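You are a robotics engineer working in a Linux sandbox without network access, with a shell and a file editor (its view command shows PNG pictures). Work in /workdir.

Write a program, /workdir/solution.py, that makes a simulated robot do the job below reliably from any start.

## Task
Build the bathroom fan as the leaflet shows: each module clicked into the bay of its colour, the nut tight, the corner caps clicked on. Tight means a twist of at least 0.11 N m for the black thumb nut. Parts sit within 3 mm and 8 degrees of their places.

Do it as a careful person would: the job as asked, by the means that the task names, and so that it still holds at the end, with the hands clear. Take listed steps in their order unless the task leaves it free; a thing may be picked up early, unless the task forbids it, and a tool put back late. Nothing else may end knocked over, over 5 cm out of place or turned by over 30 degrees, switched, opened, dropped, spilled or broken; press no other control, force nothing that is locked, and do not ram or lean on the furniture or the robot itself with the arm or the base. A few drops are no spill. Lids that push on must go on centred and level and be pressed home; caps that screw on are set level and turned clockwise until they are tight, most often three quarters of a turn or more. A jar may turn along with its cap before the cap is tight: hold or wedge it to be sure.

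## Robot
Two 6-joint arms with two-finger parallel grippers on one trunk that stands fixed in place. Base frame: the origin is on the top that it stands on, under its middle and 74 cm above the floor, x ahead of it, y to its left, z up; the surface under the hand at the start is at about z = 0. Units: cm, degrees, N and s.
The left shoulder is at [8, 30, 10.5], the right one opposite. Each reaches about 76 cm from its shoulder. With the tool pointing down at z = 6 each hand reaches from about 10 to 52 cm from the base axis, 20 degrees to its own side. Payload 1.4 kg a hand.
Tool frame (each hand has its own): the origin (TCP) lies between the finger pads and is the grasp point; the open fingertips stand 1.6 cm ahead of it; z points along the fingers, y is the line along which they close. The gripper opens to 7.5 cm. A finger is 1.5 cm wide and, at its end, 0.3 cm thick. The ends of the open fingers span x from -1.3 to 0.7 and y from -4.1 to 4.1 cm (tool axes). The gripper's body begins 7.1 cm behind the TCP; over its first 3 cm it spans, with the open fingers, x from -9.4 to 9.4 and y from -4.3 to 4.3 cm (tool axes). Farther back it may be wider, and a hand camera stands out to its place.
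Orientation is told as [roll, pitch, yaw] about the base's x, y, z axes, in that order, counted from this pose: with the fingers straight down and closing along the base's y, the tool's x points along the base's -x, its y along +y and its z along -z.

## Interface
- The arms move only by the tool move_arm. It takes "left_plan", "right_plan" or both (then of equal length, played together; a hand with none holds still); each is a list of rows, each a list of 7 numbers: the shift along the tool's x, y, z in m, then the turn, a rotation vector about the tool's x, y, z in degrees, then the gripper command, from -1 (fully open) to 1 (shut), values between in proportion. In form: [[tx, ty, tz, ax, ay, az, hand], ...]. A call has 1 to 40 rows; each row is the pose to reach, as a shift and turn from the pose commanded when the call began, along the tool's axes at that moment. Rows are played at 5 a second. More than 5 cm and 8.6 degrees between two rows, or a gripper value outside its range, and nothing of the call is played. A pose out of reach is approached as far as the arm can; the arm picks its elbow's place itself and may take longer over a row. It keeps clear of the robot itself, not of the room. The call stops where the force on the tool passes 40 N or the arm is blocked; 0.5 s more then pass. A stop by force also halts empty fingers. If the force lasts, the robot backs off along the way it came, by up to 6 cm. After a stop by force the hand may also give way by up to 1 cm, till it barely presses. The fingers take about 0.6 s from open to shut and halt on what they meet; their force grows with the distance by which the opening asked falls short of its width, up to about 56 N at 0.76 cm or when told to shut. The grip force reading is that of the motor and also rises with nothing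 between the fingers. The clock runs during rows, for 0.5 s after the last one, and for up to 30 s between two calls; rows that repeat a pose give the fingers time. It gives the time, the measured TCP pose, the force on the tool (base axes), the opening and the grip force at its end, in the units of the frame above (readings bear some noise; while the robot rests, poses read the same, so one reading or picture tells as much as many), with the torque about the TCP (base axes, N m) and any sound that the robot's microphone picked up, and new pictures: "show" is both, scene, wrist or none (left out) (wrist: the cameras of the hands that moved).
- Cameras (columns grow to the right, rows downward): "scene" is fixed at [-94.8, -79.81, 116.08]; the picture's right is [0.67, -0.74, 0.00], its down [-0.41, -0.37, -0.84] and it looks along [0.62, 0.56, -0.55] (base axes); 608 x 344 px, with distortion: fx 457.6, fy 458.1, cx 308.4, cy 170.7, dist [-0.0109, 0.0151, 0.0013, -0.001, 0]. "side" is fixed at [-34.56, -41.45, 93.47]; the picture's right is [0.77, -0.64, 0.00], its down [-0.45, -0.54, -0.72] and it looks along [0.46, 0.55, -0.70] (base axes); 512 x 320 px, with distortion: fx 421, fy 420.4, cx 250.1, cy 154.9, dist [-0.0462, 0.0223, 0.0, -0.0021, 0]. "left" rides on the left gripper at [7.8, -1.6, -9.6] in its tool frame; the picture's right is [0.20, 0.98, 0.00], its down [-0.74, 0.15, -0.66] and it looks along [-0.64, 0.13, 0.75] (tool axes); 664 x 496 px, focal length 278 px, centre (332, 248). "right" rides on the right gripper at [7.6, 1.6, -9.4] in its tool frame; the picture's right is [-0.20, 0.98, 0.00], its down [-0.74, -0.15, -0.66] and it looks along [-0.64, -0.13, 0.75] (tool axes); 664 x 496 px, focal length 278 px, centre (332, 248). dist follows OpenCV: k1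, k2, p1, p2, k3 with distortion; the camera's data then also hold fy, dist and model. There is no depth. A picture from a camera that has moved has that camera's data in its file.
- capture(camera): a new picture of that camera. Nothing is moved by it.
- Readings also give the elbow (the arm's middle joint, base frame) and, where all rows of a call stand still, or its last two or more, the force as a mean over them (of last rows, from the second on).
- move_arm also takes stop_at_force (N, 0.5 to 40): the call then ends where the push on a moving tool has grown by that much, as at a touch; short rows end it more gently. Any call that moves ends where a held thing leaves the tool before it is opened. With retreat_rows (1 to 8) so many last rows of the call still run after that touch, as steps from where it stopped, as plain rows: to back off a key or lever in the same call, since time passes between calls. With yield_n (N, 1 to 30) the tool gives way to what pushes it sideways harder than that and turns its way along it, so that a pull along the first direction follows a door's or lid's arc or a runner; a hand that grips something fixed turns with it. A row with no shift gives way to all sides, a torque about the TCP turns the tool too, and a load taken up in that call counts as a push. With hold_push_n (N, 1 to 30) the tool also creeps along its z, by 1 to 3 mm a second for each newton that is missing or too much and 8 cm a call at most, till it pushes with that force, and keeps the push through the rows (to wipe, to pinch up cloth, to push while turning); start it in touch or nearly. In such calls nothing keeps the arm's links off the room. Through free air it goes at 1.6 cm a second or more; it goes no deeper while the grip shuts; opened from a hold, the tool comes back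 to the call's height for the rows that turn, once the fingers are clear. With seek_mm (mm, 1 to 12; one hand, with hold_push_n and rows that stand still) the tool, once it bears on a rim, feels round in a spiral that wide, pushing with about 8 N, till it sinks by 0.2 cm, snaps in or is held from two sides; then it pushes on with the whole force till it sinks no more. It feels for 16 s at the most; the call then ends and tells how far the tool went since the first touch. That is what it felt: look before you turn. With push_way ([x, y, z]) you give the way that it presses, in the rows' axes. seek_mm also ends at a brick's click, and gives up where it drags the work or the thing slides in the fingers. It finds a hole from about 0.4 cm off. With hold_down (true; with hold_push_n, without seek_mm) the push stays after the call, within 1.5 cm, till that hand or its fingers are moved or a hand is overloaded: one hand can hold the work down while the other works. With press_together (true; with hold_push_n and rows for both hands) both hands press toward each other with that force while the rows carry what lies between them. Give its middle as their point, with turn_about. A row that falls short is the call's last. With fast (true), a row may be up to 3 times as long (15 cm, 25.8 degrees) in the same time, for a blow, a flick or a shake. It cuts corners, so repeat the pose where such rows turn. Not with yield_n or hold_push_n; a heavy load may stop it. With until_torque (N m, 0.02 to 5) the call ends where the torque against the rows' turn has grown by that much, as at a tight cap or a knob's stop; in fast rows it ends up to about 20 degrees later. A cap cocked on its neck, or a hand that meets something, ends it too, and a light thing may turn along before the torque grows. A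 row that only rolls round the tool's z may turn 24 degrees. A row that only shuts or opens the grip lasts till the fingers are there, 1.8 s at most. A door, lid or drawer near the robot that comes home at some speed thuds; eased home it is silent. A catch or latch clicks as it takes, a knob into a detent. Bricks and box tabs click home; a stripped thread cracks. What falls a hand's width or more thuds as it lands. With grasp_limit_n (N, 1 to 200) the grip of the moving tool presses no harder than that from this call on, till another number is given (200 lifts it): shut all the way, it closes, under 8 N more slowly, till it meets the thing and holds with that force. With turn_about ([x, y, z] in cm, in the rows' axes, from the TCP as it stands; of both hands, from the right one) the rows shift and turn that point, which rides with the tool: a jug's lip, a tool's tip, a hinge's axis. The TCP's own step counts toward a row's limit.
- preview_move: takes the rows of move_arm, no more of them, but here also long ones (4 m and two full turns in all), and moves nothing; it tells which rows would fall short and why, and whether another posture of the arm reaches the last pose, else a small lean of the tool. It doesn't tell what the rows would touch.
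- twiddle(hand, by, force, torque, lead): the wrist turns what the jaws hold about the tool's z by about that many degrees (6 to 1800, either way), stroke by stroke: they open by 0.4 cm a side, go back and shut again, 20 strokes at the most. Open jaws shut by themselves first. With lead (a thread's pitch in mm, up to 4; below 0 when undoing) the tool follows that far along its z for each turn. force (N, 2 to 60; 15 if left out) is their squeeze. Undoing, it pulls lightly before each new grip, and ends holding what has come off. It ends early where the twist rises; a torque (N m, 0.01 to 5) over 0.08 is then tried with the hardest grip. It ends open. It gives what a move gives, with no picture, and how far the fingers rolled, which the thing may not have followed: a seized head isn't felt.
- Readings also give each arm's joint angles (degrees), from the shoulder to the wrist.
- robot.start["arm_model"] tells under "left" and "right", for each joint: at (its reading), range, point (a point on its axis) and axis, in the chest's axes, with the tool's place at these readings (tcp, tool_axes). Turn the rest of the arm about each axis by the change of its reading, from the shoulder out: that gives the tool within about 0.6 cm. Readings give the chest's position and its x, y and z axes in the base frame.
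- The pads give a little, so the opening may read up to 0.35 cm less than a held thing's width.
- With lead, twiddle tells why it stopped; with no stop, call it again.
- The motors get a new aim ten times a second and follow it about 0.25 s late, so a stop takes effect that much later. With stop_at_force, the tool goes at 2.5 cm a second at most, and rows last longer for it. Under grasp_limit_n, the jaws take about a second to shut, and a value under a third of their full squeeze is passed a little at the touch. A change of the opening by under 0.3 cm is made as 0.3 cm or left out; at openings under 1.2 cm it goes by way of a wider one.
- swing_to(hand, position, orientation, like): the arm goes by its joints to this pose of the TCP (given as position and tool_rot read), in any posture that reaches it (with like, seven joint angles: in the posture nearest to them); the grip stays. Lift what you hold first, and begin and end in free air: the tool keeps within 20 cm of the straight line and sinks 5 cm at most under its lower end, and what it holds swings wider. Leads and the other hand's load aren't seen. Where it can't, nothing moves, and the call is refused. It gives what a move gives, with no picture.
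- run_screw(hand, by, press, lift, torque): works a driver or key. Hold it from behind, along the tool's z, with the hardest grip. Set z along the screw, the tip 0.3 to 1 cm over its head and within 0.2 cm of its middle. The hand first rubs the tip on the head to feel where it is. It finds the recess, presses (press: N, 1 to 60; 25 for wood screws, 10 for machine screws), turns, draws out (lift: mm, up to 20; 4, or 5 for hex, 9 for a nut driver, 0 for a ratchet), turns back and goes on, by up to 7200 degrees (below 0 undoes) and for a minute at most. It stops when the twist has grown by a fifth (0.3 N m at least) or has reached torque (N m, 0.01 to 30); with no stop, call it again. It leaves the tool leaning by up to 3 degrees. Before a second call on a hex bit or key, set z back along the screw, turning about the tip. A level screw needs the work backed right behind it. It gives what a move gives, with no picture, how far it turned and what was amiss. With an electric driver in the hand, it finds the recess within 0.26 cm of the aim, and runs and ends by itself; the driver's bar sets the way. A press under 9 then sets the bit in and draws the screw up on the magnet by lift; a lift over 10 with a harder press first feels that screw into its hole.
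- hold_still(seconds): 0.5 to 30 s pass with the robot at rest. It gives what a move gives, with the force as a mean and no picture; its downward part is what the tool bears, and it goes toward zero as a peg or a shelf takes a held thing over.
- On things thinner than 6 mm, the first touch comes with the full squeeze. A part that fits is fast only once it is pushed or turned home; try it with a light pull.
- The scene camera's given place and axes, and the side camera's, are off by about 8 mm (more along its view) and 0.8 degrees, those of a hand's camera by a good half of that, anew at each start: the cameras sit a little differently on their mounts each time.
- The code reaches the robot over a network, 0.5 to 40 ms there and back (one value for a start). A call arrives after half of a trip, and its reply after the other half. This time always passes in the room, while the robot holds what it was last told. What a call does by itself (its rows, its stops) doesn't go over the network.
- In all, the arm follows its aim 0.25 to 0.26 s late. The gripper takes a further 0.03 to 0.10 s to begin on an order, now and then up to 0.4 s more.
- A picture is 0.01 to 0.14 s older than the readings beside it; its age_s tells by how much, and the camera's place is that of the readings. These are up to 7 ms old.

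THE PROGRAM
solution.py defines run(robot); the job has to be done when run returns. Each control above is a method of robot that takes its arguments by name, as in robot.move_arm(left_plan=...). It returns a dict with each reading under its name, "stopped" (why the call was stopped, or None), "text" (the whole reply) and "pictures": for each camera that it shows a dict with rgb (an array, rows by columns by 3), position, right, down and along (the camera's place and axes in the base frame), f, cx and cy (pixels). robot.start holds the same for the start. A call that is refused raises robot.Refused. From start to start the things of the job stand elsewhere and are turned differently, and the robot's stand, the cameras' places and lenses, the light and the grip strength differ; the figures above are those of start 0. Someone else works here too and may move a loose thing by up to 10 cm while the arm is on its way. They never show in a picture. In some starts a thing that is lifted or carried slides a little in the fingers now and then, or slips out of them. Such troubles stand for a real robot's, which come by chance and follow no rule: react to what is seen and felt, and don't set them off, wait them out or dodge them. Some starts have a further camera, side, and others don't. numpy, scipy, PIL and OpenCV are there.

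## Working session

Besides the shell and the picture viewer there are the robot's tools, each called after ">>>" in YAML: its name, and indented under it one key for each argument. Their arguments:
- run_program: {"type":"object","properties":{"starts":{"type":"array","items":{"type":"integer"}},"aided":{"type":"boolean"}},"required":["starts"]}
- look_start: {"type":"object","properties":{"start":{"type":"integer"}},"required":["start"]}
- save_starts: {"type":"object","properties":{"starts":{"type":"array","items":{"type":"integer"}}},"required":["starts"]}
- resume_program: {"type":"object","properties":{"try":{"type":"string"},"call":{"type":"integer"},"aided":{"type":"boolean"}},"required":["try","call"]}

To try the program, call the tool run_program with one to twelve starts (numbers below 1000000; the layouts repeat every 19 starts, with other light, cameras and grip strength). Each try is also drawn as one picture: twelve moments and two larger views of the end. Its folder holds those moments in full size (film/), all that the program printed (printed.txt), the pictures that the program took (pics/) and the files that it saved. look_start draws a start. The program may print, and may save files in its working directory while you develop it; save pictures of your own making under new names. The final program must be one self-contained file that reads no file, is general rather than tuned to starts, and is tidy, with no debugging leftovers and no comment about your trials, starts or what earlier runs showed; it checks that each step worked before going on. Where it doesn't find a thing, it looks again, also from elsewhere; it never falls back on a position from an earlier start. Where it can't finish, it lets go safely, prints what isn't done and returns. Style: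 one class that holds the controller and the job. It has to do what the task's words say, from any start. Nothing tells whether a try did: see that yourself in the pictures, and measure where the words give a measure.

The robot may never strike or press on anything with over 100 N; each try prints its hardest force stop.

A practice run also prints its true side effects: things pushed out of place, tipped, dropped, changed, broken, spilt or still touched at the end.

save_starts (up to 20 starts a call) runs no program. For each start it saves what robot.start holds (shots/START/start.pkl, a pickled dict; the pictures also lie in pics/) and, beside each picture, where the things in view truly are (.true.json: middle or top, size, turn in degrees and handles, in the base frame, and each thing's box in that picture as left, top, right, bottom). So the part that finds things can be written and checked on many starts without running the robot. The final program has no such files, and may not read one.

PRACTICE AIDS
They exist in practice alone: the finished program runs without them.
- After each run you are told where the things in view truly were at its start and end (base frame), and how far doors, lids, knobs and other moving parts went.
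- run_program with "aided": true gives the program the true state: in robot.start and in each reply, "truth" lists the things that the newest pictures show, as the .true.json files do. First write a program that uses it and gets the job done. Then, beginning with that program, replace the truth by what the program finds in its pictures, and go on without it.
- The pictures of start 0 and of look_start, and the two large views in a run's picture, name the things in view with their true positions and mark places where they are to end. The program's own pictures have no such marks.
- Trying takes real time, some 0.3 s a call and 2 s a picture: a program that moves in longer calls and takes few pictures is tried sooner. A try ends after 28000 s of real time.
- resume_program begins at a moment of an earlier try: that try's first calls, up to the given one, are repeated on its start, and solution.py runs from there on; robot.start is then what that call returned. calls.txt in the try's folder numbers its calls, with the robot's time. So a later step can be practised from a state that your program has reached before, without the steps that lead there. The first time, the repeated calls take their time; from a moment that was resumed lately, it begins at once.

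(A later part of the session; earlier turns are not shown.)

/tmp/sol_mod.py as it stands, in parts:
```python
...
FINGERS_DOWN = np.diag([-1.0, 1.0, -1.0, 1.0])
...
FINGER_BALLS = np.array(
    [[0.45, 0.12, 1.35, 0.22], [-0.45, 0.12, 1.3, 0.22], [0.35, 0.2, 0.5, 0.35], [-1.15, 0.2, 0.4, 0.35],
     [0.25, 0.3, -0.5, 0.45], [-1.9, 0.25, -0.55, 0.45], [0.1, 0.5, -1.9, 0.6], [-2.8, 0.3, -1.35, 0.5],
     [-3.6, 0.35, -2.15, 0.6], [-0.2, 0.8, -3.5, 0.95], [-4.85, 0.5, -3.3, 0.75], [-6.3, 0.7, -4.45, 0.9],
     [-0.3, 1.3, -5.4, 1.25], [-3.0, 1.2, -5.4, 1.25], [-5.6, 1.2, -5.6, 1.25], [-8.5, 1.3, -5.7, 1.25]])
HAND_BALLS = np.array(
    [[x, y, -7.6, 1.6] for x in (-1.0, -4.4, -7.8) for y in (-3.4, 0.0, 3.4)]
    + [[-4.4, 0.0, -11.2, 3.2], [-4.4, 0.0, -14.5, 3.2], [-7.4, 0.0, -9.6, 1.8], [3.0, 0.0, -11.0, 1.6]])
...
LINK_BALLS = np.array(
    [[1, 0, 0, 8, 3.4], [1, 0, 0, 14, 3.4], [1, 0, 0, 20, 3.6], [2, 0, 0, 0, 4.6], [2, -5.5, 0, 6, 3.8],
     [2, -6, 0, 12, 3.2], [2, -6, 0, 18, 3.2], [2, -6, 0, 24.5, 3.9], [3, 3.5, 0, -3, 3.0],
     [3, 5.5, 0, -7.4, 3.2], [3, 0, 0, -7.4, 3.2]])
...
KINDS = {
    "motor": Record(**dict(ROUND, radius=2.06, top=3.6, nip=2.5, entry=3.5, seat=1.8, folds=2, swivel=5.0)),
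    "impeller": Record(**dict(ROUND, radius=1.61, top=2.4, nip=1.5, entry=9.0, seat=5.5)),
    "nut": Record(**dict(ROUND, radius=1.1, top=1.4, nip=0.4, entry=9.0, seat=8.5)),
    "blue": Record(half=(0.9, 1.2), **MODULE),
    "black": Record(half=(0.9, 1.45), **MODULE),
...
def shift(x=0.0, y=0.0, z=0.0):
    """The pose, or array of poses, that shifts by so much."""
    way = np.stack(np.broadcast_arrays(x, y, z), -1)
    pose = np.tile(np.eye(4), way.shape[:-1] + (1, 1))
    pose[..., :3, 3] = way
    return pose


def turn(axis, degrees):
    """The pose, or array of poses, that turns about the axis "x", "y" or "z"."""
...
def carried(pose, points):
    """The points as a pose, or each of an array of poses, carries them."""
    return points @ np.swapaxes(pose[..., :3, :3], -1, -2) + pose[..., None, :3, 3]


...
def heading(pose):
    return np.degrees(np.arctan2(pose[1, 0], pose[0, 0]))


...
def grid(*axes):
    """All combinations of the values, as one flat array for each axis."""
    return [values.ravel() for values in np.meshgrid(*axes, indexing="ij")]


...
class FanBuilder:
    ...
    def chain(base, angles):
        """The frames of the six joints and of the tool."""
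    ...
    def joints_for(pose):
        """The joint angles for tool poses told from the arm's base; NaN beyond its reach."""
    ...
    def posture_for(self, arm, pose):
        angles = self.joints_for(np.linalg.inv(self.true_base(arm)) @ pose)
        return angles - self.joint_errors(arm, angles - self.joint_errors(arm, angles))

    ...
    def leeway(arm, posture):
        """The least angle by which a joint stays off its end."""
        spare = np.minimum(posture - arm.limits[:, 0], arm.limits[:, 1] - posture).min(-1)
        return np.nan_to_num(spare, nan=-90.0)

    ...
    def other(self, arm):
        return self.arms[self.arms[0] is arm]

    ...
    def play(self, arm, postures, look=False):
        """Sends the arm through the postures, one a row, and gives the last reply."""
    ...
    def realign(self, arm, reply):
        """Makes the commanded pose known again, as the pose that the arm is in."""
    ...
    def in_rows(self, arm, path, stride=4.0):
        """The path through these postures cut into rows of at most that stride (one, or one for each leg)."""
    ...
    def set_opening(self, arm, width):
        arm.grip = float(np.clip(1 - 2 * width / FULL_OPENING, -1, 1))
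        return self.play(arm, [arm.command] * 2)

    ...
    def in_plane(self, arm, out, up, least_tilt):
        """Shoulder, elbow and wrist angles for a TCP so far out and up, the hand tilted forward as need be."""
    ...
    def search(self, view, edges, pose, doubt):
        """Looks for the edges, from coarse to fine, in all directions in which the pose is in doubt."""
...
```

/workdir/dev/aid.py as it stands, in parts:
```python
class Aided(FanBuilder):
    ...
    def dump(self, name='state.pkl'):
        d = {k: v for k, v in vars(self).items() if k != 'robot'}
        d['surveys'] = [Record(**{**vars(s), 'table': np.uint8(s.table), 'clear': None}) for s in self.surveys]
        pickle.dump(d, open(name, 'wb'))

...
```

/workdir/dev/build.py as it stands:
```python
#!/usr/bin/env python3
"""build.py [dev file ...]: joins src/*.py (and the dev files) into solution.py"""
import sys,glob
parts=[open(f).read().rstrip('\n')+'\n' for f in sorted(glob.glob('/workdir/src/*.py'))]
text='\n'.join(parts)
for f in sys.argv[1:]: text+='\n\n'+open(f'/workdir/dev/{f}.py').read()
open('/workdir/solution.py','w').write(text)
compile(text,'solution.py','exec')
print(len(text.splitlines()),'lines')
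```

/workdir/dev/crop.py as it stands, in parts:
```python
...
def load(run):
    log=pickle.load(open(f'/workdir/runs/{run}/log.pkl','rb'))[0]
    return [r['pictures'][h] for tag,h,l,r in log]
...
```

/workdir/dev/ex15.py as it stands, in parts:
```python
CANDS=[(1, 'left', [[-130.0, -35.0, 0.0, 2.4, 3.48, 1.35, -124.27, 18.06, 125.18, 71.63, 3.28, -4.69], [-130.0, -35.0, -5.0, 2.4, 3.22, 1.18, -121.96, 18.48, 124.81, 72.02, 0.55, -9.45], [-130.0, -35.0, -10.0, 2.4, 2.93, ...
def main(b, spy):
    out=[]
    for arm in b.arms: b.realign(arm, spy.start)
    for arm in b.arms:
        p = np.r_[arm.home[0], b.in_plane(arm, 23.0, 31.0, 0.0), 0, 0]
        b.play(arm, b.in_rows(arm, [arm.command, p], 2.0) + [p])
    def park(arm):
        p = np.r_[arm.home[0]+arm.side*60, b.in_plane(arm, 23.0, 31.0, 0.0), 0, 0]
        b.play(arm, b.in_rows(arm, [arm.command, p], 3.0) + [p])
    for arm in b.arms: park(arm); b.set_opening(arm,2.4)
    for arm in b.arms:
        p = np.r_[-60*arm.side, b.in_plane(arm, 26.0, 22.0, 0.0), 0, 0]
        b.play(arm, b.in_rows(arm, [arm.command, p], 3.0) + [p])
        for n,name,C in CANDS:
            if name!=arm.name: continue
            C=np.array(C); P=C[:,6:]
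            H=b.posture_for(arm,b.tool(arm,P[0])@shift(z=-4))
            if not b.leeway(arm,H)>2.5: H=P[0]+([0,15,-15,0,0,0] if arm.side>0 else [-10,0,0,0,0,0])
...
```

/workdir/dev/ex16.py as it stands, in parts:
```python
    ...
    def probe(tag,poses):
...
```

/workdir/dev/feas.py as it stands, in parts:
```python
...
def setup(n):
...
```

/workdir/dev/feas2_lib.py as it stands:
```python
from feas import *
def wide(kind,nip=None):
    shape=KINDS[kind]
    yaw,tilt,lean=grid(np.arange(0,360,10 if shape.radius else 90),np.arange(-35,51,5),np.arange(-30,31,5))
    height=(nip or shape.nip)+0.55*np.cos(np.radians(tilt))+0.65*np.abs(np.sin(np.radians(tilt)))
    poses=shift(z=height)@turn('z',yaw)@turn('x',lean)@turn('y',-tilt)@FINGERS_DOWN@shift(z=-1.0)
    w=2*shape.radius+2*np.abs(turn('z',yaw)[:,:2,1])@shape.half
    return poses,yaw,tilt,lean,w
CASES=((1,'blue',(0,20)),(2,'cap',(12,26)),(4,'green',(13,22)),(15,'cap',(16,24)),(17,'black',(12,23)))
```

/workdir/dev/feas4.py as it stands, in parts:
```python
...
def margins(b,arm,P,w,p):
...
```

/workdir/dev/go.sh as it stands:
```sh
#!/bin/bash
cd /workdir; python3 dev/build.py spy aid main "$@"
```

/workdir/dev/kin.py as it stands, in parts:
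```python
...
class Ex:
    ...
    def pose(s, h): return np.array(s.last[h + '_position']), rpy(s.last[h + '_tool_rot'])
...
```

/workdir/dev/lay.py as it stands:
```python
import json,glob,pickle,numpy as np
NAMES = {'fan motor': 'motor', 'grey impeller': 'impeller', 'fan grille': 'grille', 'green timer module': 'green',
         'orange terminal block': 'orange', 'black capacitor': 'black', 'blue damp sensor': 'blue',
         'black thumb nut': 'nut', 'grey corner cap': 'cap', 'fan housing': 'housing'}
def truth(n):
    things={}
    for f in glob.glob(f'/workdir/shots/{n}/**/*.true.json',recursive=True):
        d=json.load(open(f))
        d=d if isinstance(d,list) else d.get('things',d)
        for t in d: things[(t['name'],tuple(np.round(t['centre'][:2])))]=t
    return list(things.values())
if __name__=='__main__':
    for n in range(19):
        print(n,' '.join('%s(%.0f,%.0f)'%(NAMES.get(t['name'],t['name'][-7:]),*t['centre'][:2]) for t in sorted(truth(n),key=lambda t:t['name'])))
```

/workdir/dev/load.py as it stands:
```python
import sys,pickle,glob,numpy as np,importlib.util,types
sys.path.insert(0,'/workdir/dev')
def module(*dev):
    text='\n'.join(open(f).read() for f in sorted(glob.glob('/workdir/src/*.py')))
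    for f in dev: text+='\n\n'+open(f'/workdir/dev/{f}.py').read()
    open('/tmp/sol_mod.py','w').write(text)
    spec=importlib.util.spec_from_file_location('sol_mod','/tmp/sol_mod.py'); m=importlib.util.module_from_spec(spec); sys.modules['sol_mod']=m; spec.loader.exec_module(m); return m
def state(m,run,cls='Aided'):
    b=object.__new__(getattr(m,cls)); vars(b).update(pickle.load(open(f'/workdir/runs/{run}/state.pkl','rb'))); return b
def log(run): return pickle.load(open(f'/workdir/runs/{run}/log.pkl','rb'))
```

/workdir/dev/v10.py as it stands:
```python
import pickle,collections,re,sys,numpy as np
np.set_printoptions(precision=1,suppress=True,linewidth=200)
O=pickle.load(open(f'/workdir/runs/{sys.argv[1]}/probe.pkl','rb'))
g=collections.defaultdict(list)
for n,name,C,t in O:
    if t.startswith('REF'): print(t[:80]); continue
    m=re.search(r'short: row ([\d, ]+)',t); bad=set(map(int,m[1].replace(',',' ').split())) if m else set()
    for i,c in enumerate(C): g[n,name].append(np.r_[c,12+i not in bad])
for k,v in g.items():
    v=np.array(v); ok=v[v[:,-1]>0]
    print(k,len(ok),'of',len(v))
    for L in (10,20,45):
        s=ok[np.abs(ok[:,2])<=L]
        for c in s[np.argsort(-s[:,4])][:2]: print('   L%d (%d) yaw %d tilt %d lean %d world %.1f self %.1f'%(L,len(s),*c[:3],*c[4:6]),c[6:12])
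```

>>> run_program:
  starts: [0]
  aided: true

```text
start 0: the program ran to its end; ended at 25 s after 70 calls; force stops 0; side effects: none; picture: runs/029_start0/film.png
truly, at the start (base frame, cm): fan motor middle [15.5, 42.9, 3.6], turned 175.0 degrees; grey impeller middle [20.5, 63.3, 1.2], turned 104.0 degrees; fan grille middle [32.7, 47.2, 1.9], turned -83.0 degrees; green timer module middle [18.1, -9.2, 0.9], turned -92.0 degrees; orange terminal block middle [30.6, 6.7, 0.9], turned 16.0 degrees; black capacitor middle [11.6, 6.5, 0.9], turned -110.0 degrees; blue damp sensor middle [29.2, -12.7, 0.9], turned -71.0 degrees; black thumb nut middle [7.8, 16.1, 0.7], turned 176.0 degrees; grey corner cap middle [18.1, 6.4, 0.7], turned -106.0 degrees; grey corner cap middle [26.0, 1.7, 0.7], turned 71.0 degrees; grey corner cap middle [30.5, 2.7, 0.7], turned -82.0 degrees; grey corner cap middle [28.5, 11.9, 0.7], turned 161.0 degrees; fan carton middle [52.0, -27.0, 8.5], turned -99.0 degrees; fan housing middle [26.5, 25.0, 5.9], turned -90.0 degrees; leaflet middle [57.6, 18.7, 13.3], turned -103.0 degrees
truly, at the end (base frame, cm): fan motor middle [15.5, 42.9, 3.6], turned 175.0 degrees; grey impeller middle [20.5, 63.3, 1.2], turned 104.0 degrees; fan grille middle [32.7, 47.2, 1.9], turned -83.0 degrees; green timer module middle [18.1, -9.2, 0.9], turned -92.0 degrees; orange terminal block middle [30.6, 6.7, 0.9], turned 16.0 degrees; black capacitor middle [11.6, 6.5, 0.9], turned -110.0 degrees; blue damp sensor middle [29.2, -12.7, 0.9], turned -71.0 degrees; black thumb nut middle [7.8, 16.1, 0.7], turned 176.0 degrees; grey corner cap middle [18.1, 6.4, 0.7], turned -106.0 degrees; grey corner cap middle [26.0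, 1.7, 0.7], turned 71.0 degrees; grey corner cap middle [30.5, 2.7, 0.7], turned -82.0 degrees; grey corner cap middle [28.5, 11.9, 0.7], turned 161.0 degrees; fan housing middle [26.5, 25.0, 5.9], turned -90.0 degrees; fan carton middle [52.0, -27.0, 8.5], turned -99.0 degrees; leaflet middle [57.6, 18.7, 13.3], turned -103.0 degrees
ok
```

```bash
cd /workdir/dev && cat > v11.py <<'EOF'
from feas import *
import re,collections
b=setup(0); arm=b.arms[1]
O=pickle.load(open('/workdir/runs/029_start0/probe.pkl','rb'))
g=collections.defaultdict(list)
for tag,P,t in O:
    m_=re.search(r'\(row (\d+): the arm would meet the (\w+).*?by ([\d.]+) cm',t)
    if not m_: g[tag[0],tag[2]].append('%4s:  free      '%tag[1]); continue
    r=int(m_[1])-1; T=b.chain(arm.base,P[r])[-1]@shift(z=1.55-float(m_[3]))
    g[tag[0],tag[2]].append('%4s:%s(%.1f,%.1f)%s'%(tag[1],m_[2][0],*T[:2,3],'*' if r<6 else ''))
for k in sorted(g): print(k,' '.join(g[k]))
EOF
python3 v11.py
```

```text
('d', 0.3)   28:r(8.1,29.2)   30:r(8.5,31.0)
('d', 1.5)   28:r(9.1,28.4)   30:r(9.4,30.2)
('d', 3)   28:r(10.1,27.6)   30:r(10.4,29.4)
('d', 4.5)   28:r(10.1,27.6)   30:r(10.4,29.4)
('d', 6)   28:o(10.9,26.9)   30:o(11.4,28.5)
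('d', 8)   28:o(11.1,26.8)   30:o(12.1,27.9)
('d', 10)   28:o(11.0,26.8)   30:o(12.0,28.0)
('d', 12)   28:o(10.1,27.6)   30:o(11.7,28.2)
('d', 14)   28:o(9.8,27.8)   30:o(10.7,29.0)
('d', 17)   28:o(9.4,28.1)   30:o(10.1,29.6)
('y', 8)    2:r(6.7,13.4)*    4:r(4.0,8.2)*    6:r(6.0,11.0)*    8:o(8.0,25.9)    9:o(9.0,25.8)   10:o(10.0,25.9)   11:o(11.0,26.6)   12:o(12.0,27.6)
('y', 10)    2:r(6.7,12.8)*    4:r(8.7,14.7)*    6:r(6.0,9.5)*    8:o(8.0,26.6)    9:o(9.0,26.4)   10:o(10.0,26.7)   11:o(11.0,26.8)   12:o(12.0,27.7)
('y', 12)    2:r(6.8,13.6)*    4:r(8.7,14.2)*    6:r(6.0,9.0)*    8:r(8.0,12.0)*    9:o(9.0,27.0)   10:o(10.0,27.7)   11:o(11.0,27.8)   12:o(12.0,28.4)
('y', 14)    2:r(6.9,14.4)*    4:r(4.0,9.3)*    6:r(6.0,10.8)*    8:r(8.0,12.0)*    9:o(9.0,27.0)   10:o(10.0,27.9)   11:  free         12:  free      
('y', 17)    2:r(7.0,14.2)*    4:r(4.0,9.3)*    6:r(6.0,12.0)*    8:o(8.0,26.2)    9:o(9.0,27.5)   10:o(10.0,28.8)   11:  free         12:  free      
```

```bash
cd /workdir/dev && cat > mk17.py <<'EOF'
from feas4 import *
import sol_mod
sol_mod.HAND_BALLS[:9,1]*=2.9/3.4; sol_mod.HAND_BALLS[:9,2]=-8.5; sol_mod.HAND_BALLS[:9,3]=1.4
import feas4
feas4.ARM_BASE=np.array([(0,0,0,0,0,3.8,7.0)])
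def wide(kind):
    shape=KINDS[kind]
    yaw,tilt,lean=grid(np.arange(0,360,10 if shape.radius else 90),np.arange(-40,61,5),np.arange(-40,41,5))
    R=turn('z',yaw)@turn('x',lean)@turn('y',-tilt)@FINGERS_DOWN
    along=turn('z',yaw)[:,:3,0]
    half=np.abs(along[:,:2])@shape.half
    w=2*shape.radius+2*np.abs(turn('z',yaw)[:,:2,1])@shape.half
    off=-along*(np.maximum(half-0.5,0)*np.clip(tilt/20,-1,1))[:,None]
    poses=shift(off[:,0],off[:,1],shape.top-0.45-0.0*w/2*np.abs(np.sin(np.radians(lean))))@R@shift(z=-1.35)
    return poses,yaw,tilt,lean,w
out=[]
for n,kind,xy in CASES:
    b=setup(n); p=min((p for p in b.parts if p.pose is not None),key=lambda p:np.linalg.norm(p.pose[:2,3]-xy))
    b.arms[0].posture=b.arms[0].posture+[80,0,0,0,0,0]
    poses,yaw,tilt,lean,w=wide(kind)
    for arm in b.arms:
        P=b.posture_for(arm,p.pose@poses); lw=b.leeway(arm,P); ok=np.flatnonzero(lw>2.5)
        wo=np.zeros(len(ok)); me=wo.copy()
        for ww in np.unique(w.round(2)):
            s=np.abs(w[ok]-ww)<0.02
            if s.any(): wo[s],me[s]=margins(b,arm,P[ok[s]],ww+0.7,p)
        s=np.flatnonzero((wo>-0.3)&(me>0)); s=s[np.argsort(-me[s])][:1200]
        print(n,arm.name,len(s))
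        left=list(s)
        while left:
            chain=[left.pop(0)]
            while left and len(chain)<25:
                d=np.abs(P[ok[left]]-P[ok[chain[-1]]]).max(1); k=int(np.argmin(d))
                if d[k]>16: break
                chain.append(left.pop(k))
            out.append((n,arm.name,[[round(float(x),2) for x in ((heading(p.pose)+yaw[j]+180)%360-180,tilt[j],lean[j],w[j],wo[k],me[k],*P[j])] for k in chain for j in [ok[k]]]))
print(len(out))
s=open('ex15.py').read(); s=s[s.index('\ndef main'):].replace('arm.side*60, b.in_plane(arm, 23.0, 31.0','arm.side*(140 if arm.side>0 else 60), b.in_plane(arm, 23.0, 31.0').replace('set_opening(arm,2.4)','set_opening(arm,2.3)')
open('/workdir/dev/ex17.py','w').write('CANDS='+repr(out)+s)
EOF
python3 mk17.py && ./go.sh ex17
```

```text
1 left 515
1 right 226
2 left 995
2 right 254
4 left 158
4 right 78
15 left 577
15 right 127
17 left 216
17 right 130
241
1898 lines
```

>>> run_program:
  starts: [0]
  aided: true

```text
start 0: the program ran to its end; ended at 59 s after 260 calls; force stops 0; side effects: none; picture: runs/030_start0/film.png
truly, at the start (base frame, cm): fan motor middle [15.5, 42.9, 3.6], turned 175.0 degrees; grey impeller middle [20.5, 63.3, 1.2], turned 104.0 degrees; fan grille middle [32.7, 47.2, 1.9], turned -83.0 degrees; green timer module middle [18.1, -9.2, 0.9], turned -92.0 degrees; orange terminal block middle [30.6, 6.7, 0.9], turned 16.0 degrees; black capacitor middle [11.6, 6.5, 0.9], turned -110.0 degrees; blue damp sensor middle [29.2, -12.7, 0.9], turned -71.0 degrees; black thumb nut middle [7.8, 16.1, 0.7], turned 176.0 degrees; grey corner cap middle [18.1, 6.4, 0.7], turned -106.0 degrees; grey corner cap middle [26.0, 1.7, 0.7], turned 71.0 degrees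; grey corner cap middle [30.5, 2.7, 0.7], turned -82.0 degrees; grey corner cap middle [28.5, 11.9, 0.7], turned 161.0 degrees; fan carton middle [52.0, -27.0, 8.5], turned -99.0 degrees; fan housing middle [26.5, 25.0, 5.9], turned -90.0 degrees; leaflet middle [57.6, 18.7, 13.3], turned -103.0 degrees
truly, at the end (base frame, cm): grey impeller middle [20.5, 63.3, 1.2], turned 104.0 degrees; fan grille middle [32.7, 47.2, 1.9], turned -83.0 degrees; green timer module middle [18.1, -9.2, 0.9], turned -92.0 degrees; orange terminal block middle [30.6, 6.7, 0.9], turned 16.0 degrees; black capacitor middle [11.6, 6.5, 0.9], turned -110.0 degrees; blue damp sensor middle [29.2, -12.7, 0.9], turned -71.0 degrees; black thumb nut middle [7.8, 16.1, 0.7], turned 176.0 degrees; grey corner cap middle [18.1, 6.4, 0.7], turned -106.0 degrees; grey corner cap middle [26.0, 1.7, 0.7], turned 71.0 degrees; grey corner cap middle [30.5, 2.7, 0.7], turned -82.0 degrees; grey corner cap middle [28.5, 11.9, 0.7], turned 161.0 degrees; fan carton middle [52.0, -27.0, 8.5], turned -99.0 degrees
ok
```

```bash
cd /workdir && python3 dev/v10.py 030_start0
```

```text
(1, 'left') 46 of 515
   L10 (25) yaw 140 tilt -10 lean -10 world 7.6 self 5.3 [-149.9  -17.2  145.8   64.3    6.   -70.3]
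   L10 (25) yaw 140 tilt -10 lean -5 world 7.5 self 4.7 [-152.   -22.9  148.4   62.8    7.4  -67.9]
   L20 (38) yaw 140 tilt -10 lean -10 world 7.6 self 5.3 [-149.9  -17.2  145.8   64.3    6.   -70.3]
   L20 (38) yaw 140 tilt -10 lean -5 world 7.5 self 4.7 [-152.   -22.9  148.4   62.8    7.4  -67.9]
   L45 (46) yaw 140 tilt -10 lean -10 world 7.6 self 5.3 [-149.9  -17.2  145.8   64.3    6.   -70.3]
   L45 (46) yaw 140 tilt -10 lean -5 world 7.5 self 4.7 [-152.   -22.9  148.4   62.8    7.4  -67.9]
(2, 'left') 0 of 995
(4, 'left') 31 of 158
   L10 (1) yaw -141 tilt 5 lean -10 world -0.0 self 5.1 [-58.9 -22.4 145.4  66.1  -6.3 -82.1]
   L20 (6) yaw -141 tilt -15 lean -20 world 1.8 self 6.0 [-81.   -1.6 138.1  68.    3.4 -61.9]
   L20 (6) yaw -141 tilt -10 lean -20 world 1.7 self 6.0 [-75.7  -4.7 138.9  68.    1.  -66.9]
   L45 (31) yaw -141 tilt -15 lean -20 world 1.8 self 6.0 [-81.   -1.6 138.1  68.    3.4 -61.9]
   L45 (31) yaw -141 tilt -10 lean -20 world 1.7 self 6.0 [-75.7  -4.7 138.9  68.    1.  -66.9]
(15, 'left') 2 of 577
   L10 (2) yaw -113 tilt -25 lean 5 world -0.2 self 3.2 [-75.   -9.7 147.5  59.6  18.8 -34. ]
   L10 (2) yaw -123 tilt -35 lean -10 world -0.2 self 5.3 [-77.4   5.5 142.2  64.2  18.1 -43.5]
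   L20 (2) yaw -113 tilt -25 lean 5 world -0.2 self 3.2 [-75.   -9.7 147.5  59.6  18.8 -34. ]
   L20 (2) yaw -123 tilt -35 lean -10 world -0.2 self 5.3 [-77.4   5.5 142.2  64.2  18.1 -43.5]
   L45 (2) yaw -113 tilt -25 lean 5 world -0.2 self 3.2 [-75.   -9.7 147.5  59.6  18.8 -34. ]
   L45 (2) yaw -123 tilt -35 lean -10 world -0.2 self 5.3 [-77.4   5.5 142.2  64.2  18.1 -43.5]
(17, 'left') 8 of 216
   L20 (2) yaw -74 tilt -40 lean 20 world 1.0 self 1.4 [-74.5  20.6 129.2  72.   14.9  13.6]
   L20 (2) yaw -74 tilt -40 lean 15 world 0.8 self 0.8 [-72.3  19.8 129.2  71.7  12.5   8.5]
   L45 (8) yaw -74 tilt -35 lean 30 world 1.5 self 2.5 [-80.4  18.4 131.4  71.2  20.1  23.6]
   L45 (8) yaw -74 tilt -40 lean 20 world 1.0 self 1.4 [-74.5  20.6 129.2  72.   14.9  13.6]
(1, 'right') 15 of 226
   L10 (1) yaw 140 tilt 40 lean -10 world 1.8 self 4.6 [90.8 27.8 99.8 17.9 23.6 45.5]
   L20 (9) yaw 140 tilt 20 lean -20 world 5.3 self 4.3 [99.9 32.3 89.3 30.4 -1.4 44.1]
   L20 (9) yaw 140 tilt 25 lean -20 world 4.5 self 4.3 [98.4 29.4 95.  24.1  2.8 45.3]
   L45 (15) yaw 140 tilt 20 lean -25 world 5.5 self 3.6 [101.4  30.2  94.7  24.   -5.6  44.6]
   L45 (15) yaw 140 tilt 20 lean -20 world 5.3 self 4.3 [99.9 32.3 89.3 30.4 -1.4 44.1]
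(2, 'right') 5 of 254
   L10 (2) yaw 95 tilt 30 lean 10 world 0.2 self 0.4 [79.1 54.3 51.4 47.  16.4  9.2]
   L10 (2) yaw 105 tilt 35 lean 10 world -0.3 self 0.8 [77.7 51.9 57.2 42.  22.9 18.1]
   L20 (5) yaw 95 tilt 30 lean 10 world 0.2 self 0.4 [79.1 54.3 51.4 47.  16.4  9.2]
   L20 (5) yaw 85 tilt 25 lean 15 world -0.2 self 1.5 [78.4 60.  40.2 55.6 16.4 -0.3]
   L45 (5) yaw 95 tilt 30 lean 10 world 0.2 self 0.4 [79.1 54.3 51.4 47.  16.4  9.2]
   L45 (5) yaw 85 tilt 25 lean 15 world -0.2 self 1.5 [78.4 60.  40.2 55.6 16.4 -0.3]
(4, 'right') 22 of 78
   L10 (1) yaw 39 tilt 15 lean 10 world -0.3 self 0.8 [ 80.3  46.9  61.4  53.9  -2.6 -42.2]
   L20 (3) yaw 39 tilt 35 lean 20 world 0.2 self 4.7 [ 83.6  28.1 100.3  13.5 -11.7 -46.9]
   L20 (3) yaw 129 tilt 30 lean -20 world -0.2 self 3.0 [81.9 32.  92.3 21.3  9.5 49.6]
   L45 (22) yaw 129 tilt 35 lean -40 world 1.0 self 4.6 [ 85.2  25.3 115.7 -12.1   0.9  56.4]
   L45 (22) yaw 39 tilt 50 lean 35 world 0.8 self 4.8 [ 85.3  23.3 123.4 -23.2 -17.4 -53.6]
(15, 'right') 5 of 127
   L10 (2) yaw 77 tilt 45 lean -10 world -0.1 self 1.6 [ 83.7  36.4  90.6   8.3 -11.8   2.3]
   L10 (2) yaw 77 tilt 40 lean -10 world -0.2 self 0.0 [ 83.7  39.5  82.5  18.5 -11.9   1.3]
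   L20 (4) yaw 87 tilt 40 lean -20 world 0.1 self 0.3 [ 85.3  38.2  86.9  12.8 -14.1  14.4]
   L20 (4) yaw 77 tilt 45 lean -10 world -0.1 self 1.6 [ 83.7  36.4  90.6   8.3 -11.8   2.3]
   L45 (5) yaw 87 tilt 40 lean -20 world 0.1 self 0.3 [ 85.3  38.2  86.9  12.8 -14.1  14.4]
   L45 (5) yaw 97 tilt 40 lean -25 world -0.1 self 1.6 [ 85.1  36.1  92.5   6.3 -10.6  25.6]
(17, 'right') 0 of 130
```

```bash
cd /workdir/dev && cat > ex18.py <<'EOF'
import re
def main(b, spy):
    out=[]; L,R=b.arms; rng=np.random.default_rng(3)
    for arm in b.arms: b.realign(arm, spy.start)
    def go(arm,p):
        b.play(arm, b.in_rows(arm, [arm.command, p], 3.0) + [p])
    for arm in b.arms: go(arm,np.r_[arm.home[0], b.in_plane(arm, 23.0, 31.0, 0.0), 0, 0])
    def park(arm,a): go(arm,np.r_[arm.side*a, b.in_plane(arm, 23.0, 31.0, 0.0), 0, 0])
    def probe(arm,tag,poses):
        P=b.joints_for(np.linalg.inv(arm.base)@poses)
        good=b.leeway(arm,P)>2.5
        if not good.any(): return 0
        P=P[np.argmax(good):]; good=good[np.argmax(good):]
        P=P[np.cumprod(good)>0]
        if len(P)<7: return 0
        path=np.vstack([np.linspace(arm.command,P[0],11)[1:-1],P])
        rows = np.linalg.inv(b.chain(arm.base, arm.command)[-1]) @ b.chain(arm.base, path)[-1]
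        spins = Rotation.from_matrix(rows[:, :3, :3]).as_rotvec(degrees=True)
        if np.linalg.norm(spins, axis=1).max() > 170: return 0
        try: text = spy.robot.preview_move(**{arm.name+'_plan':np.c_[rows[:, :3, 3] / 100, spins, np.full(len(rows), arm.grip)].tolist()})['text']
        except spy.Refused as e: return 0
        out.append((tag,arm.name,arm.width,b.other(arm).command,path,text[:400]))
        return 1
    def orient(yaw): return turn('z',yaw)@turn('x',rng.uniform(-35,35))@turn('y',-rng.uniform(-42,50))@FINGERS_DOWN
    def height(): return rng.choice([rng.uniform(1,4),rng.uniform(4,22)],p=[.75,.25])
    park(R,60)
    go(L,np.r_[-25, b.in_plane(L, 22.0, 14.0, 0.0), 0, 0])
    for w in (0,2.4,5,7.5):
        b.set_opening(L,w); n=0
        while n<(330 if w==2.4 else 130):
            a=rng.uniform(-110,60); r=np.linspace(20,3,30)
            n+=probe(L,'own',L.base@turn('z',a)@shift(r,0,height()-L.base[2,3])@orient(rng.uniform(-120,120)))
        n=0
        while n<90:
            a=rng.uniform(-30,120); r=np.linspace(24,2,30)
            n+=probe(L,'mast',turn('z',a)@shift(r,0,height())@orient(rng.uniform(-180,180)))
    park(L,60)
    go(R,np.r_[55, b.in_plane(R, 36.0, 18.0, 20.0), 0, 0])
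    for a_park in (60,100,140):
        park(L,a_park)
        for w in (2.4,7.5):
            b.set_opening(R,w); n=0
            while n<(140 if w==2.4 else 40):
                a=rng.uniform(-80,-5); r=np.linspace(19,3,30)
                n+=probe(R,'other',L.base@turn('z',a)@shift(r,0,height()-L.base[2,3])@orient(rng.uniform(-180,180)))
    pickle.dump(out, open('probe.pkl', 'wb'))
    print('ok')
EOF
./go.sh ex18
```

```text
1913 lines
```

>>> run_program:
  starts: [0]
  aided: true

```text
start 0: the program ran to its end; ended at 109 s after 1642 calls; force stops 0; side effects: none; picture: runs/031_start0/film.png
truly, at the start (base frame, cm): fan motor middle [15.5, 42.9, 3.6], turned 175.0 degrees; grey impeller middle [20.5, 63.3, 1.2], turned 104.0 degrees; fan grille middle [32.7, 47.2, 1.9], turned -83.0 degrees; green timer module middle [18.1, -9.2, 0.9], turned -92.0 degrees; orange terminal block middle [30.6, 6.7, 0.9], turned 16.0 degrees; black capacitor middle [11.6, 6.5, 0.9], turned -110.0 degrees; blue damp sensor middle [29.2, -12.7, 0.9], turned -71.0 degrees; black thumb nut middle [7.8, 16.1, 0.7], turned 176.0 degrees; grey corner cap middle [18.1, 6.4, 0.7], turned -106.0 degrees; grey corner cap middle [26.0, 1.7, 0.7], turned 71.0 degrees; grey corner cap middle [30.5, 2.7, 0.7], turned -82.0 degrees; grey corner cap middle [28.5, 11.9, 0.7], turned 161.0 degrees; fan carton middle [52.0, -27.0, 8.5], turned -99.0 degrees; fan housing middle [26.5, 25.0, 5.9], turned -90.0 degrees; leaflet middle [57.6, 18.7, 13.3], turned -103.0 degrees
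truly, at the end (base frame, cm): fan motor middle [15.5, 42.9, 3.6], turned 175.0 degrees; grey impeller middle [20.5, 63.3, 1.2], turned 104.0 degrees; fan grille middle [32.7, 47.2, 1.9], turned -83.0 degrees; green timer module middle [18.1, -9.2, 0.9], turned -92.0 degrees; orange terminal block middle [30.6, 6.7, 0.9], turned 16.0 degrees; black capacitor middle [11.6, 6.5, 0.9], turned -110.0 degrees; blue damp sensor middle [29.2, -12.7, 0.9], turned -71.0 degrees; black thumb nut middle [7.8, 16.1, 0.7], turned 176.0 degrees; grey corner cap middle [18.1, 6.4, 0.7], turned -106.0 degrees; grey corner cap middle [26.0, 1.7, 0.7], turned 71.0 degrees; grey corner cap middle [30.5, 2.7, 0.7], turned -82.0 degrees; grey corner cap middle [28.5, 11.9, 0.7], turned 161.0 degrees; fan housing middle [26.5, 25.0, 5.9], turned -90.0 degrees; fan carton middle [52.0, -27.0, 8.5], turned -99.0 degrees; leaflet middle [57.6, 18.7, 13.3], turned -103.0 degrees
ok
```

```bash
cd /workdir; python3 - <<'EOF'
import pickle,re,collections
O=pickle.load(open('/workdir/runs/031_start0/probe.pkl','rb'))
c=collections.Counter()
for tag,name,w,op,path,t in O:
    m=re.search(r'\(row (\d+): (.*?); short by ([\d.]+) cm',t)
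    c[tag,m and (int(m[1])>9,m[2])]+=1
for k in sorted(c,key=str): print(k,c[k])
EOF
```

```text
('mast', (False, "the arm would meet the robot's body")) 105
('mast', (True, "the arm would meet the robot's body")) 228
('mast', None) 27
('other', (False, "the arm would meet the robot's body")) 9
('other', (False, 'the arm would meet the other arm')) 16
('other', (True, "the arm would meet the robot's body")) 255
('other', (True, 'the arm would meet the other arm')) 223
('other', None) 37
('own', (False, "the arm would meet the robot's body")) 76
('own', (True, "the arm would meet the robot's body")) 600
('own', None) 44
```

```bash
cd /workdir/dev && cat > fitchk.py <<'EOF'
from feas import *
import re
from scipy.optimize import least_squares
np.set_printoptions(precision=2,suppress=True,linewidth=200)
b=setup(0); A={a.name:a for a in b.arms}
O=pickle.load(open('/workdir/runs/031_start0/probe.pkl','rb'))
S=[]
for tag,name,w,op,path,t in O:
    m_=re.search(r'\(row (\d+): (.*?); short by ([\d.]+) cm and ([\d.]+)',t)
    arm=A[name]
    if not m_: S.append((name,w,op,path[-1],0,tag,'')); continue
    r=int(m_[1])-1
    if r<1: continue
    T=b.chain(arm.base,path[r-1:r+1])[-1]; step=np.linalg.norm(T[1,:3,3]-T[0,:3,3]); X=float(m_[3])
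    if r<10 and step>2.5: continue
    f=np.clip(X/step,0,1.2)
    S.append((name,w,op,path[r]+(path[r-1]-path[r])*f,1,tag,'o' if 'other' in m_[2] else 'r'))
N=len(S); print(N)
side=np.array([A[s[0]].side for s in S]); W=np.array([s[1] for s in S]); isb=np.array([s[4] for s in S])>0
tags=np.array([s[5] for s in S]); why=np.array([s[6] for s in S])
F=np.array([b.chain(A[s[0]].base,s[3]) for s in S]); G=np.array([b.chain(b.other(A[s[0]]).base,s[2]) for s in S])
LF=np.where((side>0)[:,None,None,None],F,G)   # the left arm's frames
def segdist(p,q,r,s):
    d1,d2,w=q-p,s-r,p-r
    a,e,f,c,bb=(d1*d1).sum(-1)+1e-9,(d2*d2).sum(-1)+1e-9,(d2*w).sum(-1),(d1*w).sum(-1),(d1*d2).sum(-1)
    u=np.clip((bb*f-c*e)/(a*e-bb*bb+1e-9),0,1); v=np.clip((bb*u+f)/e,0,1); u=np.clip((bb*v-c)/a,0,1)
    return np.linalg.norm(w+d1*u[...,None]-d2*v[...,None],axis=-1)
FING=[[0,.2,1.2,-.6,.2,-1.5,.4],[-1.5,.3,-1,-4,.5,-3,.6],[-4,.8,-3.5,-8.4,.9,-5.8,1.0],[-.2,.8,-2,-1,1.2,-5.5,.9]]
HAND=[[-.5,-3.5,-7.6,-.5,3.5,-7.6,.8],[-8.3,-3.5,-7.6,-8.3,3.5,-7.6,.8],[-4.4,0,-9.5,-4.4,0,-13,2.9],[7.8,.5,-10.5,7.8,2.7,-10.5,2.0],[0,0,-11,6,1,-11,1.3],[-4.4,0,-14,-4.4,0,-17,2.9]]
WR=[[3,[5.5,0,-7.4,0,0,-7.4,3.0]],[3,[4,0,-6,2,0,0,2.8]],[2,[-6,-1.5,24.5,-6,1.5,24.5,3.0]],[2,[-6,0,5,-6,0,22,2.5]]]
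BODY=[[-1,[6,30,4.5,6,30,6,4.3]],[0,[2,-2,0,2,2,0,4.3]],[0,[0,0,-3,1,0,-1,3.5]],[1,[0,0,3,0,0,22,3.3]],[1,[0,-2,26.4,0,2,26.4,4.3]],
      [-1,[0,0,0,0,0,3,6]],[-1,[0,0,3,-4,0,22,4]],[-1,[-5,0,20,-9,0,60,5]],[-1,[0,0,8,0,0,12,4]]]
x0=np.concatenate([np.ravel(FING),np.ravel(HAND),np.ravel([c for _,c in WR]),np.ravel([c for _,c in BODY])]).astype(float)
nf,nh,nw=len(FING),len(HAND),len(WR)
def moving(X):
    out=[]
    for c in X[:nf]:
        for sg in (1,-1):
            e=(c[:6].reshape(2,3)[None]+np.c_[0*W,W/2,0*W][:,None])*[1,sg,1]; out.append((carried(F[:,-1],e),c[6]))
    for c in X[nf:nf+nh]:
        e=c[:6].reshape(2,3)[None]*np.c_[1+0*W,-side,1+0*W][:,None]; out.append((carried(F[:,-1],e),c[6]))
    for (j,_),c in zip(WR,X[nf+nh:]): out.append((carried(F[:,j],c[:6].reshape(2,3)),c[6]))
    return np.stack([o[0] for o in out],1),np.array([o[1] for o in out])
def fixed(X):
    out=[(carried(LF[:,j],c[:6].reshape(2,3)) if j>=0 else np.tile(c[:6].reshape(2,3),(N,1,1)),c[6]) for (j,_),c in zip(BODY,X[nf+nh+nw:])]
    return np.stack([o[0] for o in out],1),np.array([o[1] for o in out])
def dists(x):
    X=x.reshape(-1,7); M,mr=moving(X); B,br=fixed(X)
    D=segdist(M[:,:,None,0],M[:,:,None,1],B[:,None,:,0],B[:,None,:,1])-mr[:,None]-br
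    D[np.ix_(side>0,range(2*nf+nh+2,2*nf+nh+nw),[1,2,3,4])]=9
    return D
def pair(x,i,j):
    X=x.reshape(-1,7); M,mr=moving(X); B,br=fixed(X); n=np.arange(N)
    return segdist(M[n,i,0],M[n,i,1],B[n,j,0],B[n,j,1])-mr[i]-br[j]
x=x0.copy()
for it in range(40):
    D=dists(x); k=D.reshape(N,-1).argmin(1); i,j=np.divmod(k,D.shape[2]); d=pair(x,i,j)
    J=np.stack([(pair(x+1e-4*e,i,j)-d)/1e-4 for e in np.eye(len(x))],1)
    sc=max(0.12,1.0*0.9**it); w=(isb|(d<0))/(1+(d/sc)**2)
    lam=0.02
    x+=np.linalg.solve((J.T*w)@J+(lam+0.5)*np.eye(len(x)),-J.T@(w*d)-lam*(x-x0))
    if it%8==7: print(it,np.percentile(d[isb],[2,10,25,50,75,90,98]))
X=x.reshape(-1,7)
cnt=np.r_[np.bincount(i[isb],minlength=2*nf+nh+nw)]; cnt=np.r_[cnt[:2*nf:2]+cnt[1:2*nf:2],cnt[2*nf:],np.bincount(j[isb],minlength=len(BODY))]
for c,n in zip(X,cnt): print(c,n)
for t in ('own','mast','other'): print(t,np.percentile(d[isb&(tags==t)],[2,10,25,50,75,90,98]))
pickle.dump(X,open('/workdir/dev/chk.pkl','wb'))
EOF
time python3 fitchk.py
```

```text
1429
7 [-0.72 -0.35 -0.17  0.01  0.17  0.34  0.8 ]
15 [-0.76 -0.34 -0.14  0.    0.14  0.31  0.85]
23 [-0.8  -0.35 -0.14  0.    0.13  0.3   0.96]
31 [-0.82 -0.36 -0.14 -0.    0.12  0.3   0.97]
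39 [-0.84 -0.37 -0.14 -0.    0.12  0.3   0.97]
[ 0.2   0.02  1.47 -0.54  0.16 -1.51  0.28] 131
[-1.27  0.02 -0.13 -4.47  1.1  -3.45  0.52] 138
[-3.08  1.24 -5.74 -8.36  1.56 -6.34  1.11] 134
[ 0.22  0.48 -1.44  0.19  2.18 -6.13  0.45] 296
[-0.68 -3.4  -8.05 -1.27  3.31 -7.6   0.94] 91
[-7.75 -3.23 -9.46 -7.65  2.66 -7.89  1.55] 32
[ -4.26   0.42  -9.58  -4.79  -0.18 -12.67   2.8 ] 9
[  7.68   1.8  -10.73   8.57   1.89 -11.53   1.24] 341
[ -0.1    0.69 -11.18   5.78   1.48 -12.     0.4 ] 12
[ -3.66  -0.14 -14.69  -3.63   0.57 -16.83   2.59] 10
[ 7.24 -0.21 -7.06 -0.17  0.19 -7.84  2.53] 114
[ 3.62 -0.39 -6.01  2.34  0.15  0.27  2.39] 8
[-6.04 -0.89 24.32 -5.97  1.68 24.27  3.02] 2
[-5.84  0.83  4.99 -5.89  0.5  21.99  3.87] 3
[ 5.86 30.81  4.18  6.3  22.69  4.22  4.34] 449
[ 1.67 -0.3  -0.09  1.16  0.06  0.73  5.35] 365
[-0.32 -0.27 -3.56  0.94 -0.   -0.97  3.76] 4
[ 0.91  0.36  2.89 -0.93 -0.82 22.75  4.18] 231
[ 0.75 -1.99 27.47  0.79  2.12 27.29  5.68] 27
[-1.41 -0.37  0.77  0.16 -0.    3.37  5.46] 147
[ 1.69  0.12  3.53 -4.63 -0.09 23.14  2.32] 34
[ -5.68  -0.77  20.12 -10.14  -0.1   59.86   2.95] 14
[ 0.08 -0.01  8.83 -0.97 -0.58  9.55  3.45] 50
own [-0.58 -0.3  -0.12  0.    0.13  0.29  1.88]
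mast [-1.32 -0.4  -0.16 -0.01  0.1   0.22  0.44]
other [-0.91 -0.45 -0.16 -0.    0.13  0.36  0.75]
real	0m58.524s
user	0m57.620s
sys	0m0.448s
```

```bash
cd /workdir/dev && cat > fitchk2.py <<'EOF'
exec(open('fitchk.py').read().split('FING=')[0])
FB=FINGER_BALLS.copy()
HB=np.array([[x,y,-7.8,1.5] for x in (-1.0,-4.4,-7.8) for y in (-3.3,0,3.3)]+[[-4.4,0,-11.2,3.2],[-4.4,0,-14.5,3.2],[3.0,0,-11.0,1.6],[8.3,1.8,-10.8,2.3]])
BODY=[[-1,[6,30,4.2,6,22.7,4.2,4.3]],[0,[1.7,0,0,1.2,0,.7,5.3]],[1,[0,0,3,0,0,22,4.2]],[1,[0,-2,26.4,0,2,26.4,5.3]],
      [-1,[-1,0,1,0,0,3,5.5]],[-1,[1,0,3,-4.6,0,23,2.5]],[-1,[-5.7,0,20,-10,0,60,3]],[-1,[0,0,8,-1,0,9.5,3.4]]]
def moving():
    out=[]
    for c in FB:
        for sg in (1,-1): out.append((carried(F[:,-1],(c[:3]+np.c_[0*W,W/2,0*W][:,None])*[1,sg,1])[:,0],c[3]))
    for c in HB: out.append((carried(F[:,-1],c[:3]*np.c_[1+0*W,-side,1+0*W][:,None])[:,0],c[3]))
    for c in LINK_BALLS[7:]: out.append((carried(F[:,int(c[0])],c[None,1:4])[:,0],c[4]))
    return np.stack([o[0] for o in out],1),np.array([o[1] for o in out])
M,mr=moving()
grp=np.r_[np.repeat(np.arange(len(FB)),2),len(FB)+np.array([0]*3+[1]*3+[2]*3+[3,3,4,5]),len(FB)+6+np.arange(len(LINK_BALLS)-7)]
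ng=grp.max()+1
x0=np.r_[np.ravel([c for _,c in BODY]),np.zeros(ng)].astype(float)
def fixed(x):
    X=x[:-ng].reshape(-1,7)
    out=[(carried(LF[:,j],c[:6].reshape(2,3)) if j>=0 else np.tile(c[:6].reshape(2,3),(N,1,1)),c[6]) for (j,_),c in zip(BODY,X)]
    return np.stack([o[0] for o in out],1),np.array([o[1] for o in out])
def pd(p,a,b_):
    t=np.clip(((p-a)*(b_-a)).sum(-1)/(((b_-a)**2).sum(-1)+1e-9),0,1); return np.linalg.norm(p-a-(b_-a)*t[...,None],axis=-1)
def dists(x):
    B,br=fixed(x); D=pd(M[:,:,None],B[:,None,:,0],B[:,None,:,1])-(mr+x[-ng:][grp])[:,None]-br
    D[np.ix_(side>0,[len(mr)-4],[1,2,3])]=9; return D
def pair(x,i,j):
    B,br=fixed(x); n=np.arange(N); return pd(M[n,i],B[n,j,0],B[n,j,1])-(mr+x[-ng:][grp])[i]-br[j]
x=x0.copy()
lam=np.r_[np.full(len(x)-ng,0.05),np.full(len(FB),float(sys.argv[1])),np.full(ng-len(FB),0.1)]
for it in range(32):
    D=dists(x); k=D.reshape(N,-1).argmin(1); i,j=np.divmod(k,D.shape[2]); d=pair(x,i,j)
    J=np.stack([(pair(x+1e-4*e,i,j)-d)/1e-4 for e in np.eye(len(x))],1)
    sc=max(0.2,1.0*0.9**it); w=(isb|(d<0))/(1+(d/sc)**2)
    x+=np.linalg.solve((J.T*w)@J+np.diag(lam+0.5),-J.T@(w*d)-lam*(x-x0))
print(np.percentile(d[isb],[2,10,25,50,75,90,98]))
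for c,n in zip(x[:-ng].reshape(-1,7),np.bincount(j[isb],minlength=len(BODY))): print(c,n)
print(x[-ng:][:len(FB)],x[-ng:][len(FB):]); print(np.bincount(grp[i[isb]],minlength=ng))
EOF
python3 fitchk2.py 0.1; python3 fitchk2.py 1000
```

```text
1429
[-0.77 -0.41 -0.19  0.01  0.18  0.38  1.09]
[ 6.48 31.06  4.82  6.47 22.43  4.05  3.91] 477
[ 2.02 -0.24 -0.23  1.02  0.26  0.73  4.88] 354
[ 0.75  0.5   2.55 -1.17 -0.25 22.16  3.9 ] 219
[ 0.64 -1.56 27.21  0.47  2.41 26.68  5.69] 32
[-1.17  0.03  1.91  0.45  0.02  3.25  5.04] 159
[ 1.48  0.7   3.15 -4.7   0.43 23.95  1.67] 42
[ -5.75   0.41  20.   -10.01   0.45  60.     1.49] 4
[-0.05  0.4   7.85 -0.72 -0.66  9.33  3.21] 34
[ 0.01  0.1  -0.14 -0.07 -0.01  0.15  0.17 -0.01  0.06  0.21 -0.07 -0.01  0.18  0.28  0.34 -0.03] [-0.28 -0.72 -0.22 -0.01 -1.48 -0.59  0.42 -0.52  0.41 -0.06]
[101  34   0   0  25  52  70   6  34  58   9  14 144  41  28  89  94   6  27  16   6 346   8   1 108   4]
1429
[-0.78 -0.4  -0.18  0.01  0.2   0.44  1.11]
[ 6.58 31.13  4.93  6.56 22.37  4.17  3.88] 469
[ 2.09 -0.24 -0.31  1.12  0.28  0.64  4.96] 361
[ 0.77  0.5   2.53 -1.21 -0.15 22.09  4.01] 220
[ 0.65 -1.5  27.24  0.52  2.39 26.68  5.87] 32
[-1.25  0.22  1.88  0.68  0.05  3.28  4.89] 155
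[ 1.76  0.73  3.26 -4.75  0.23 23.64  1.83] 43
[ -5.92   0.33  19.98 -10.14   0.36  59.98   1.61] 1
[ 0.02  0.61  7.54 -0.69 -0.64  9.54  3.17] 40
[-0.  0. -0. -0. -0.  0.  0. -0. -0.  0. -0. -0.  0.  0. -0. -0.] [-0.38 -0.85 -0.31 -0.17 -1.54 -0.7   0.26 -0.62  0.27 -0.11]
[ 75  19  39  28  46  19  47  28  25  50  20  13 148  32  15  97 104   7  23  15   7 345   7   2 107   3]
```

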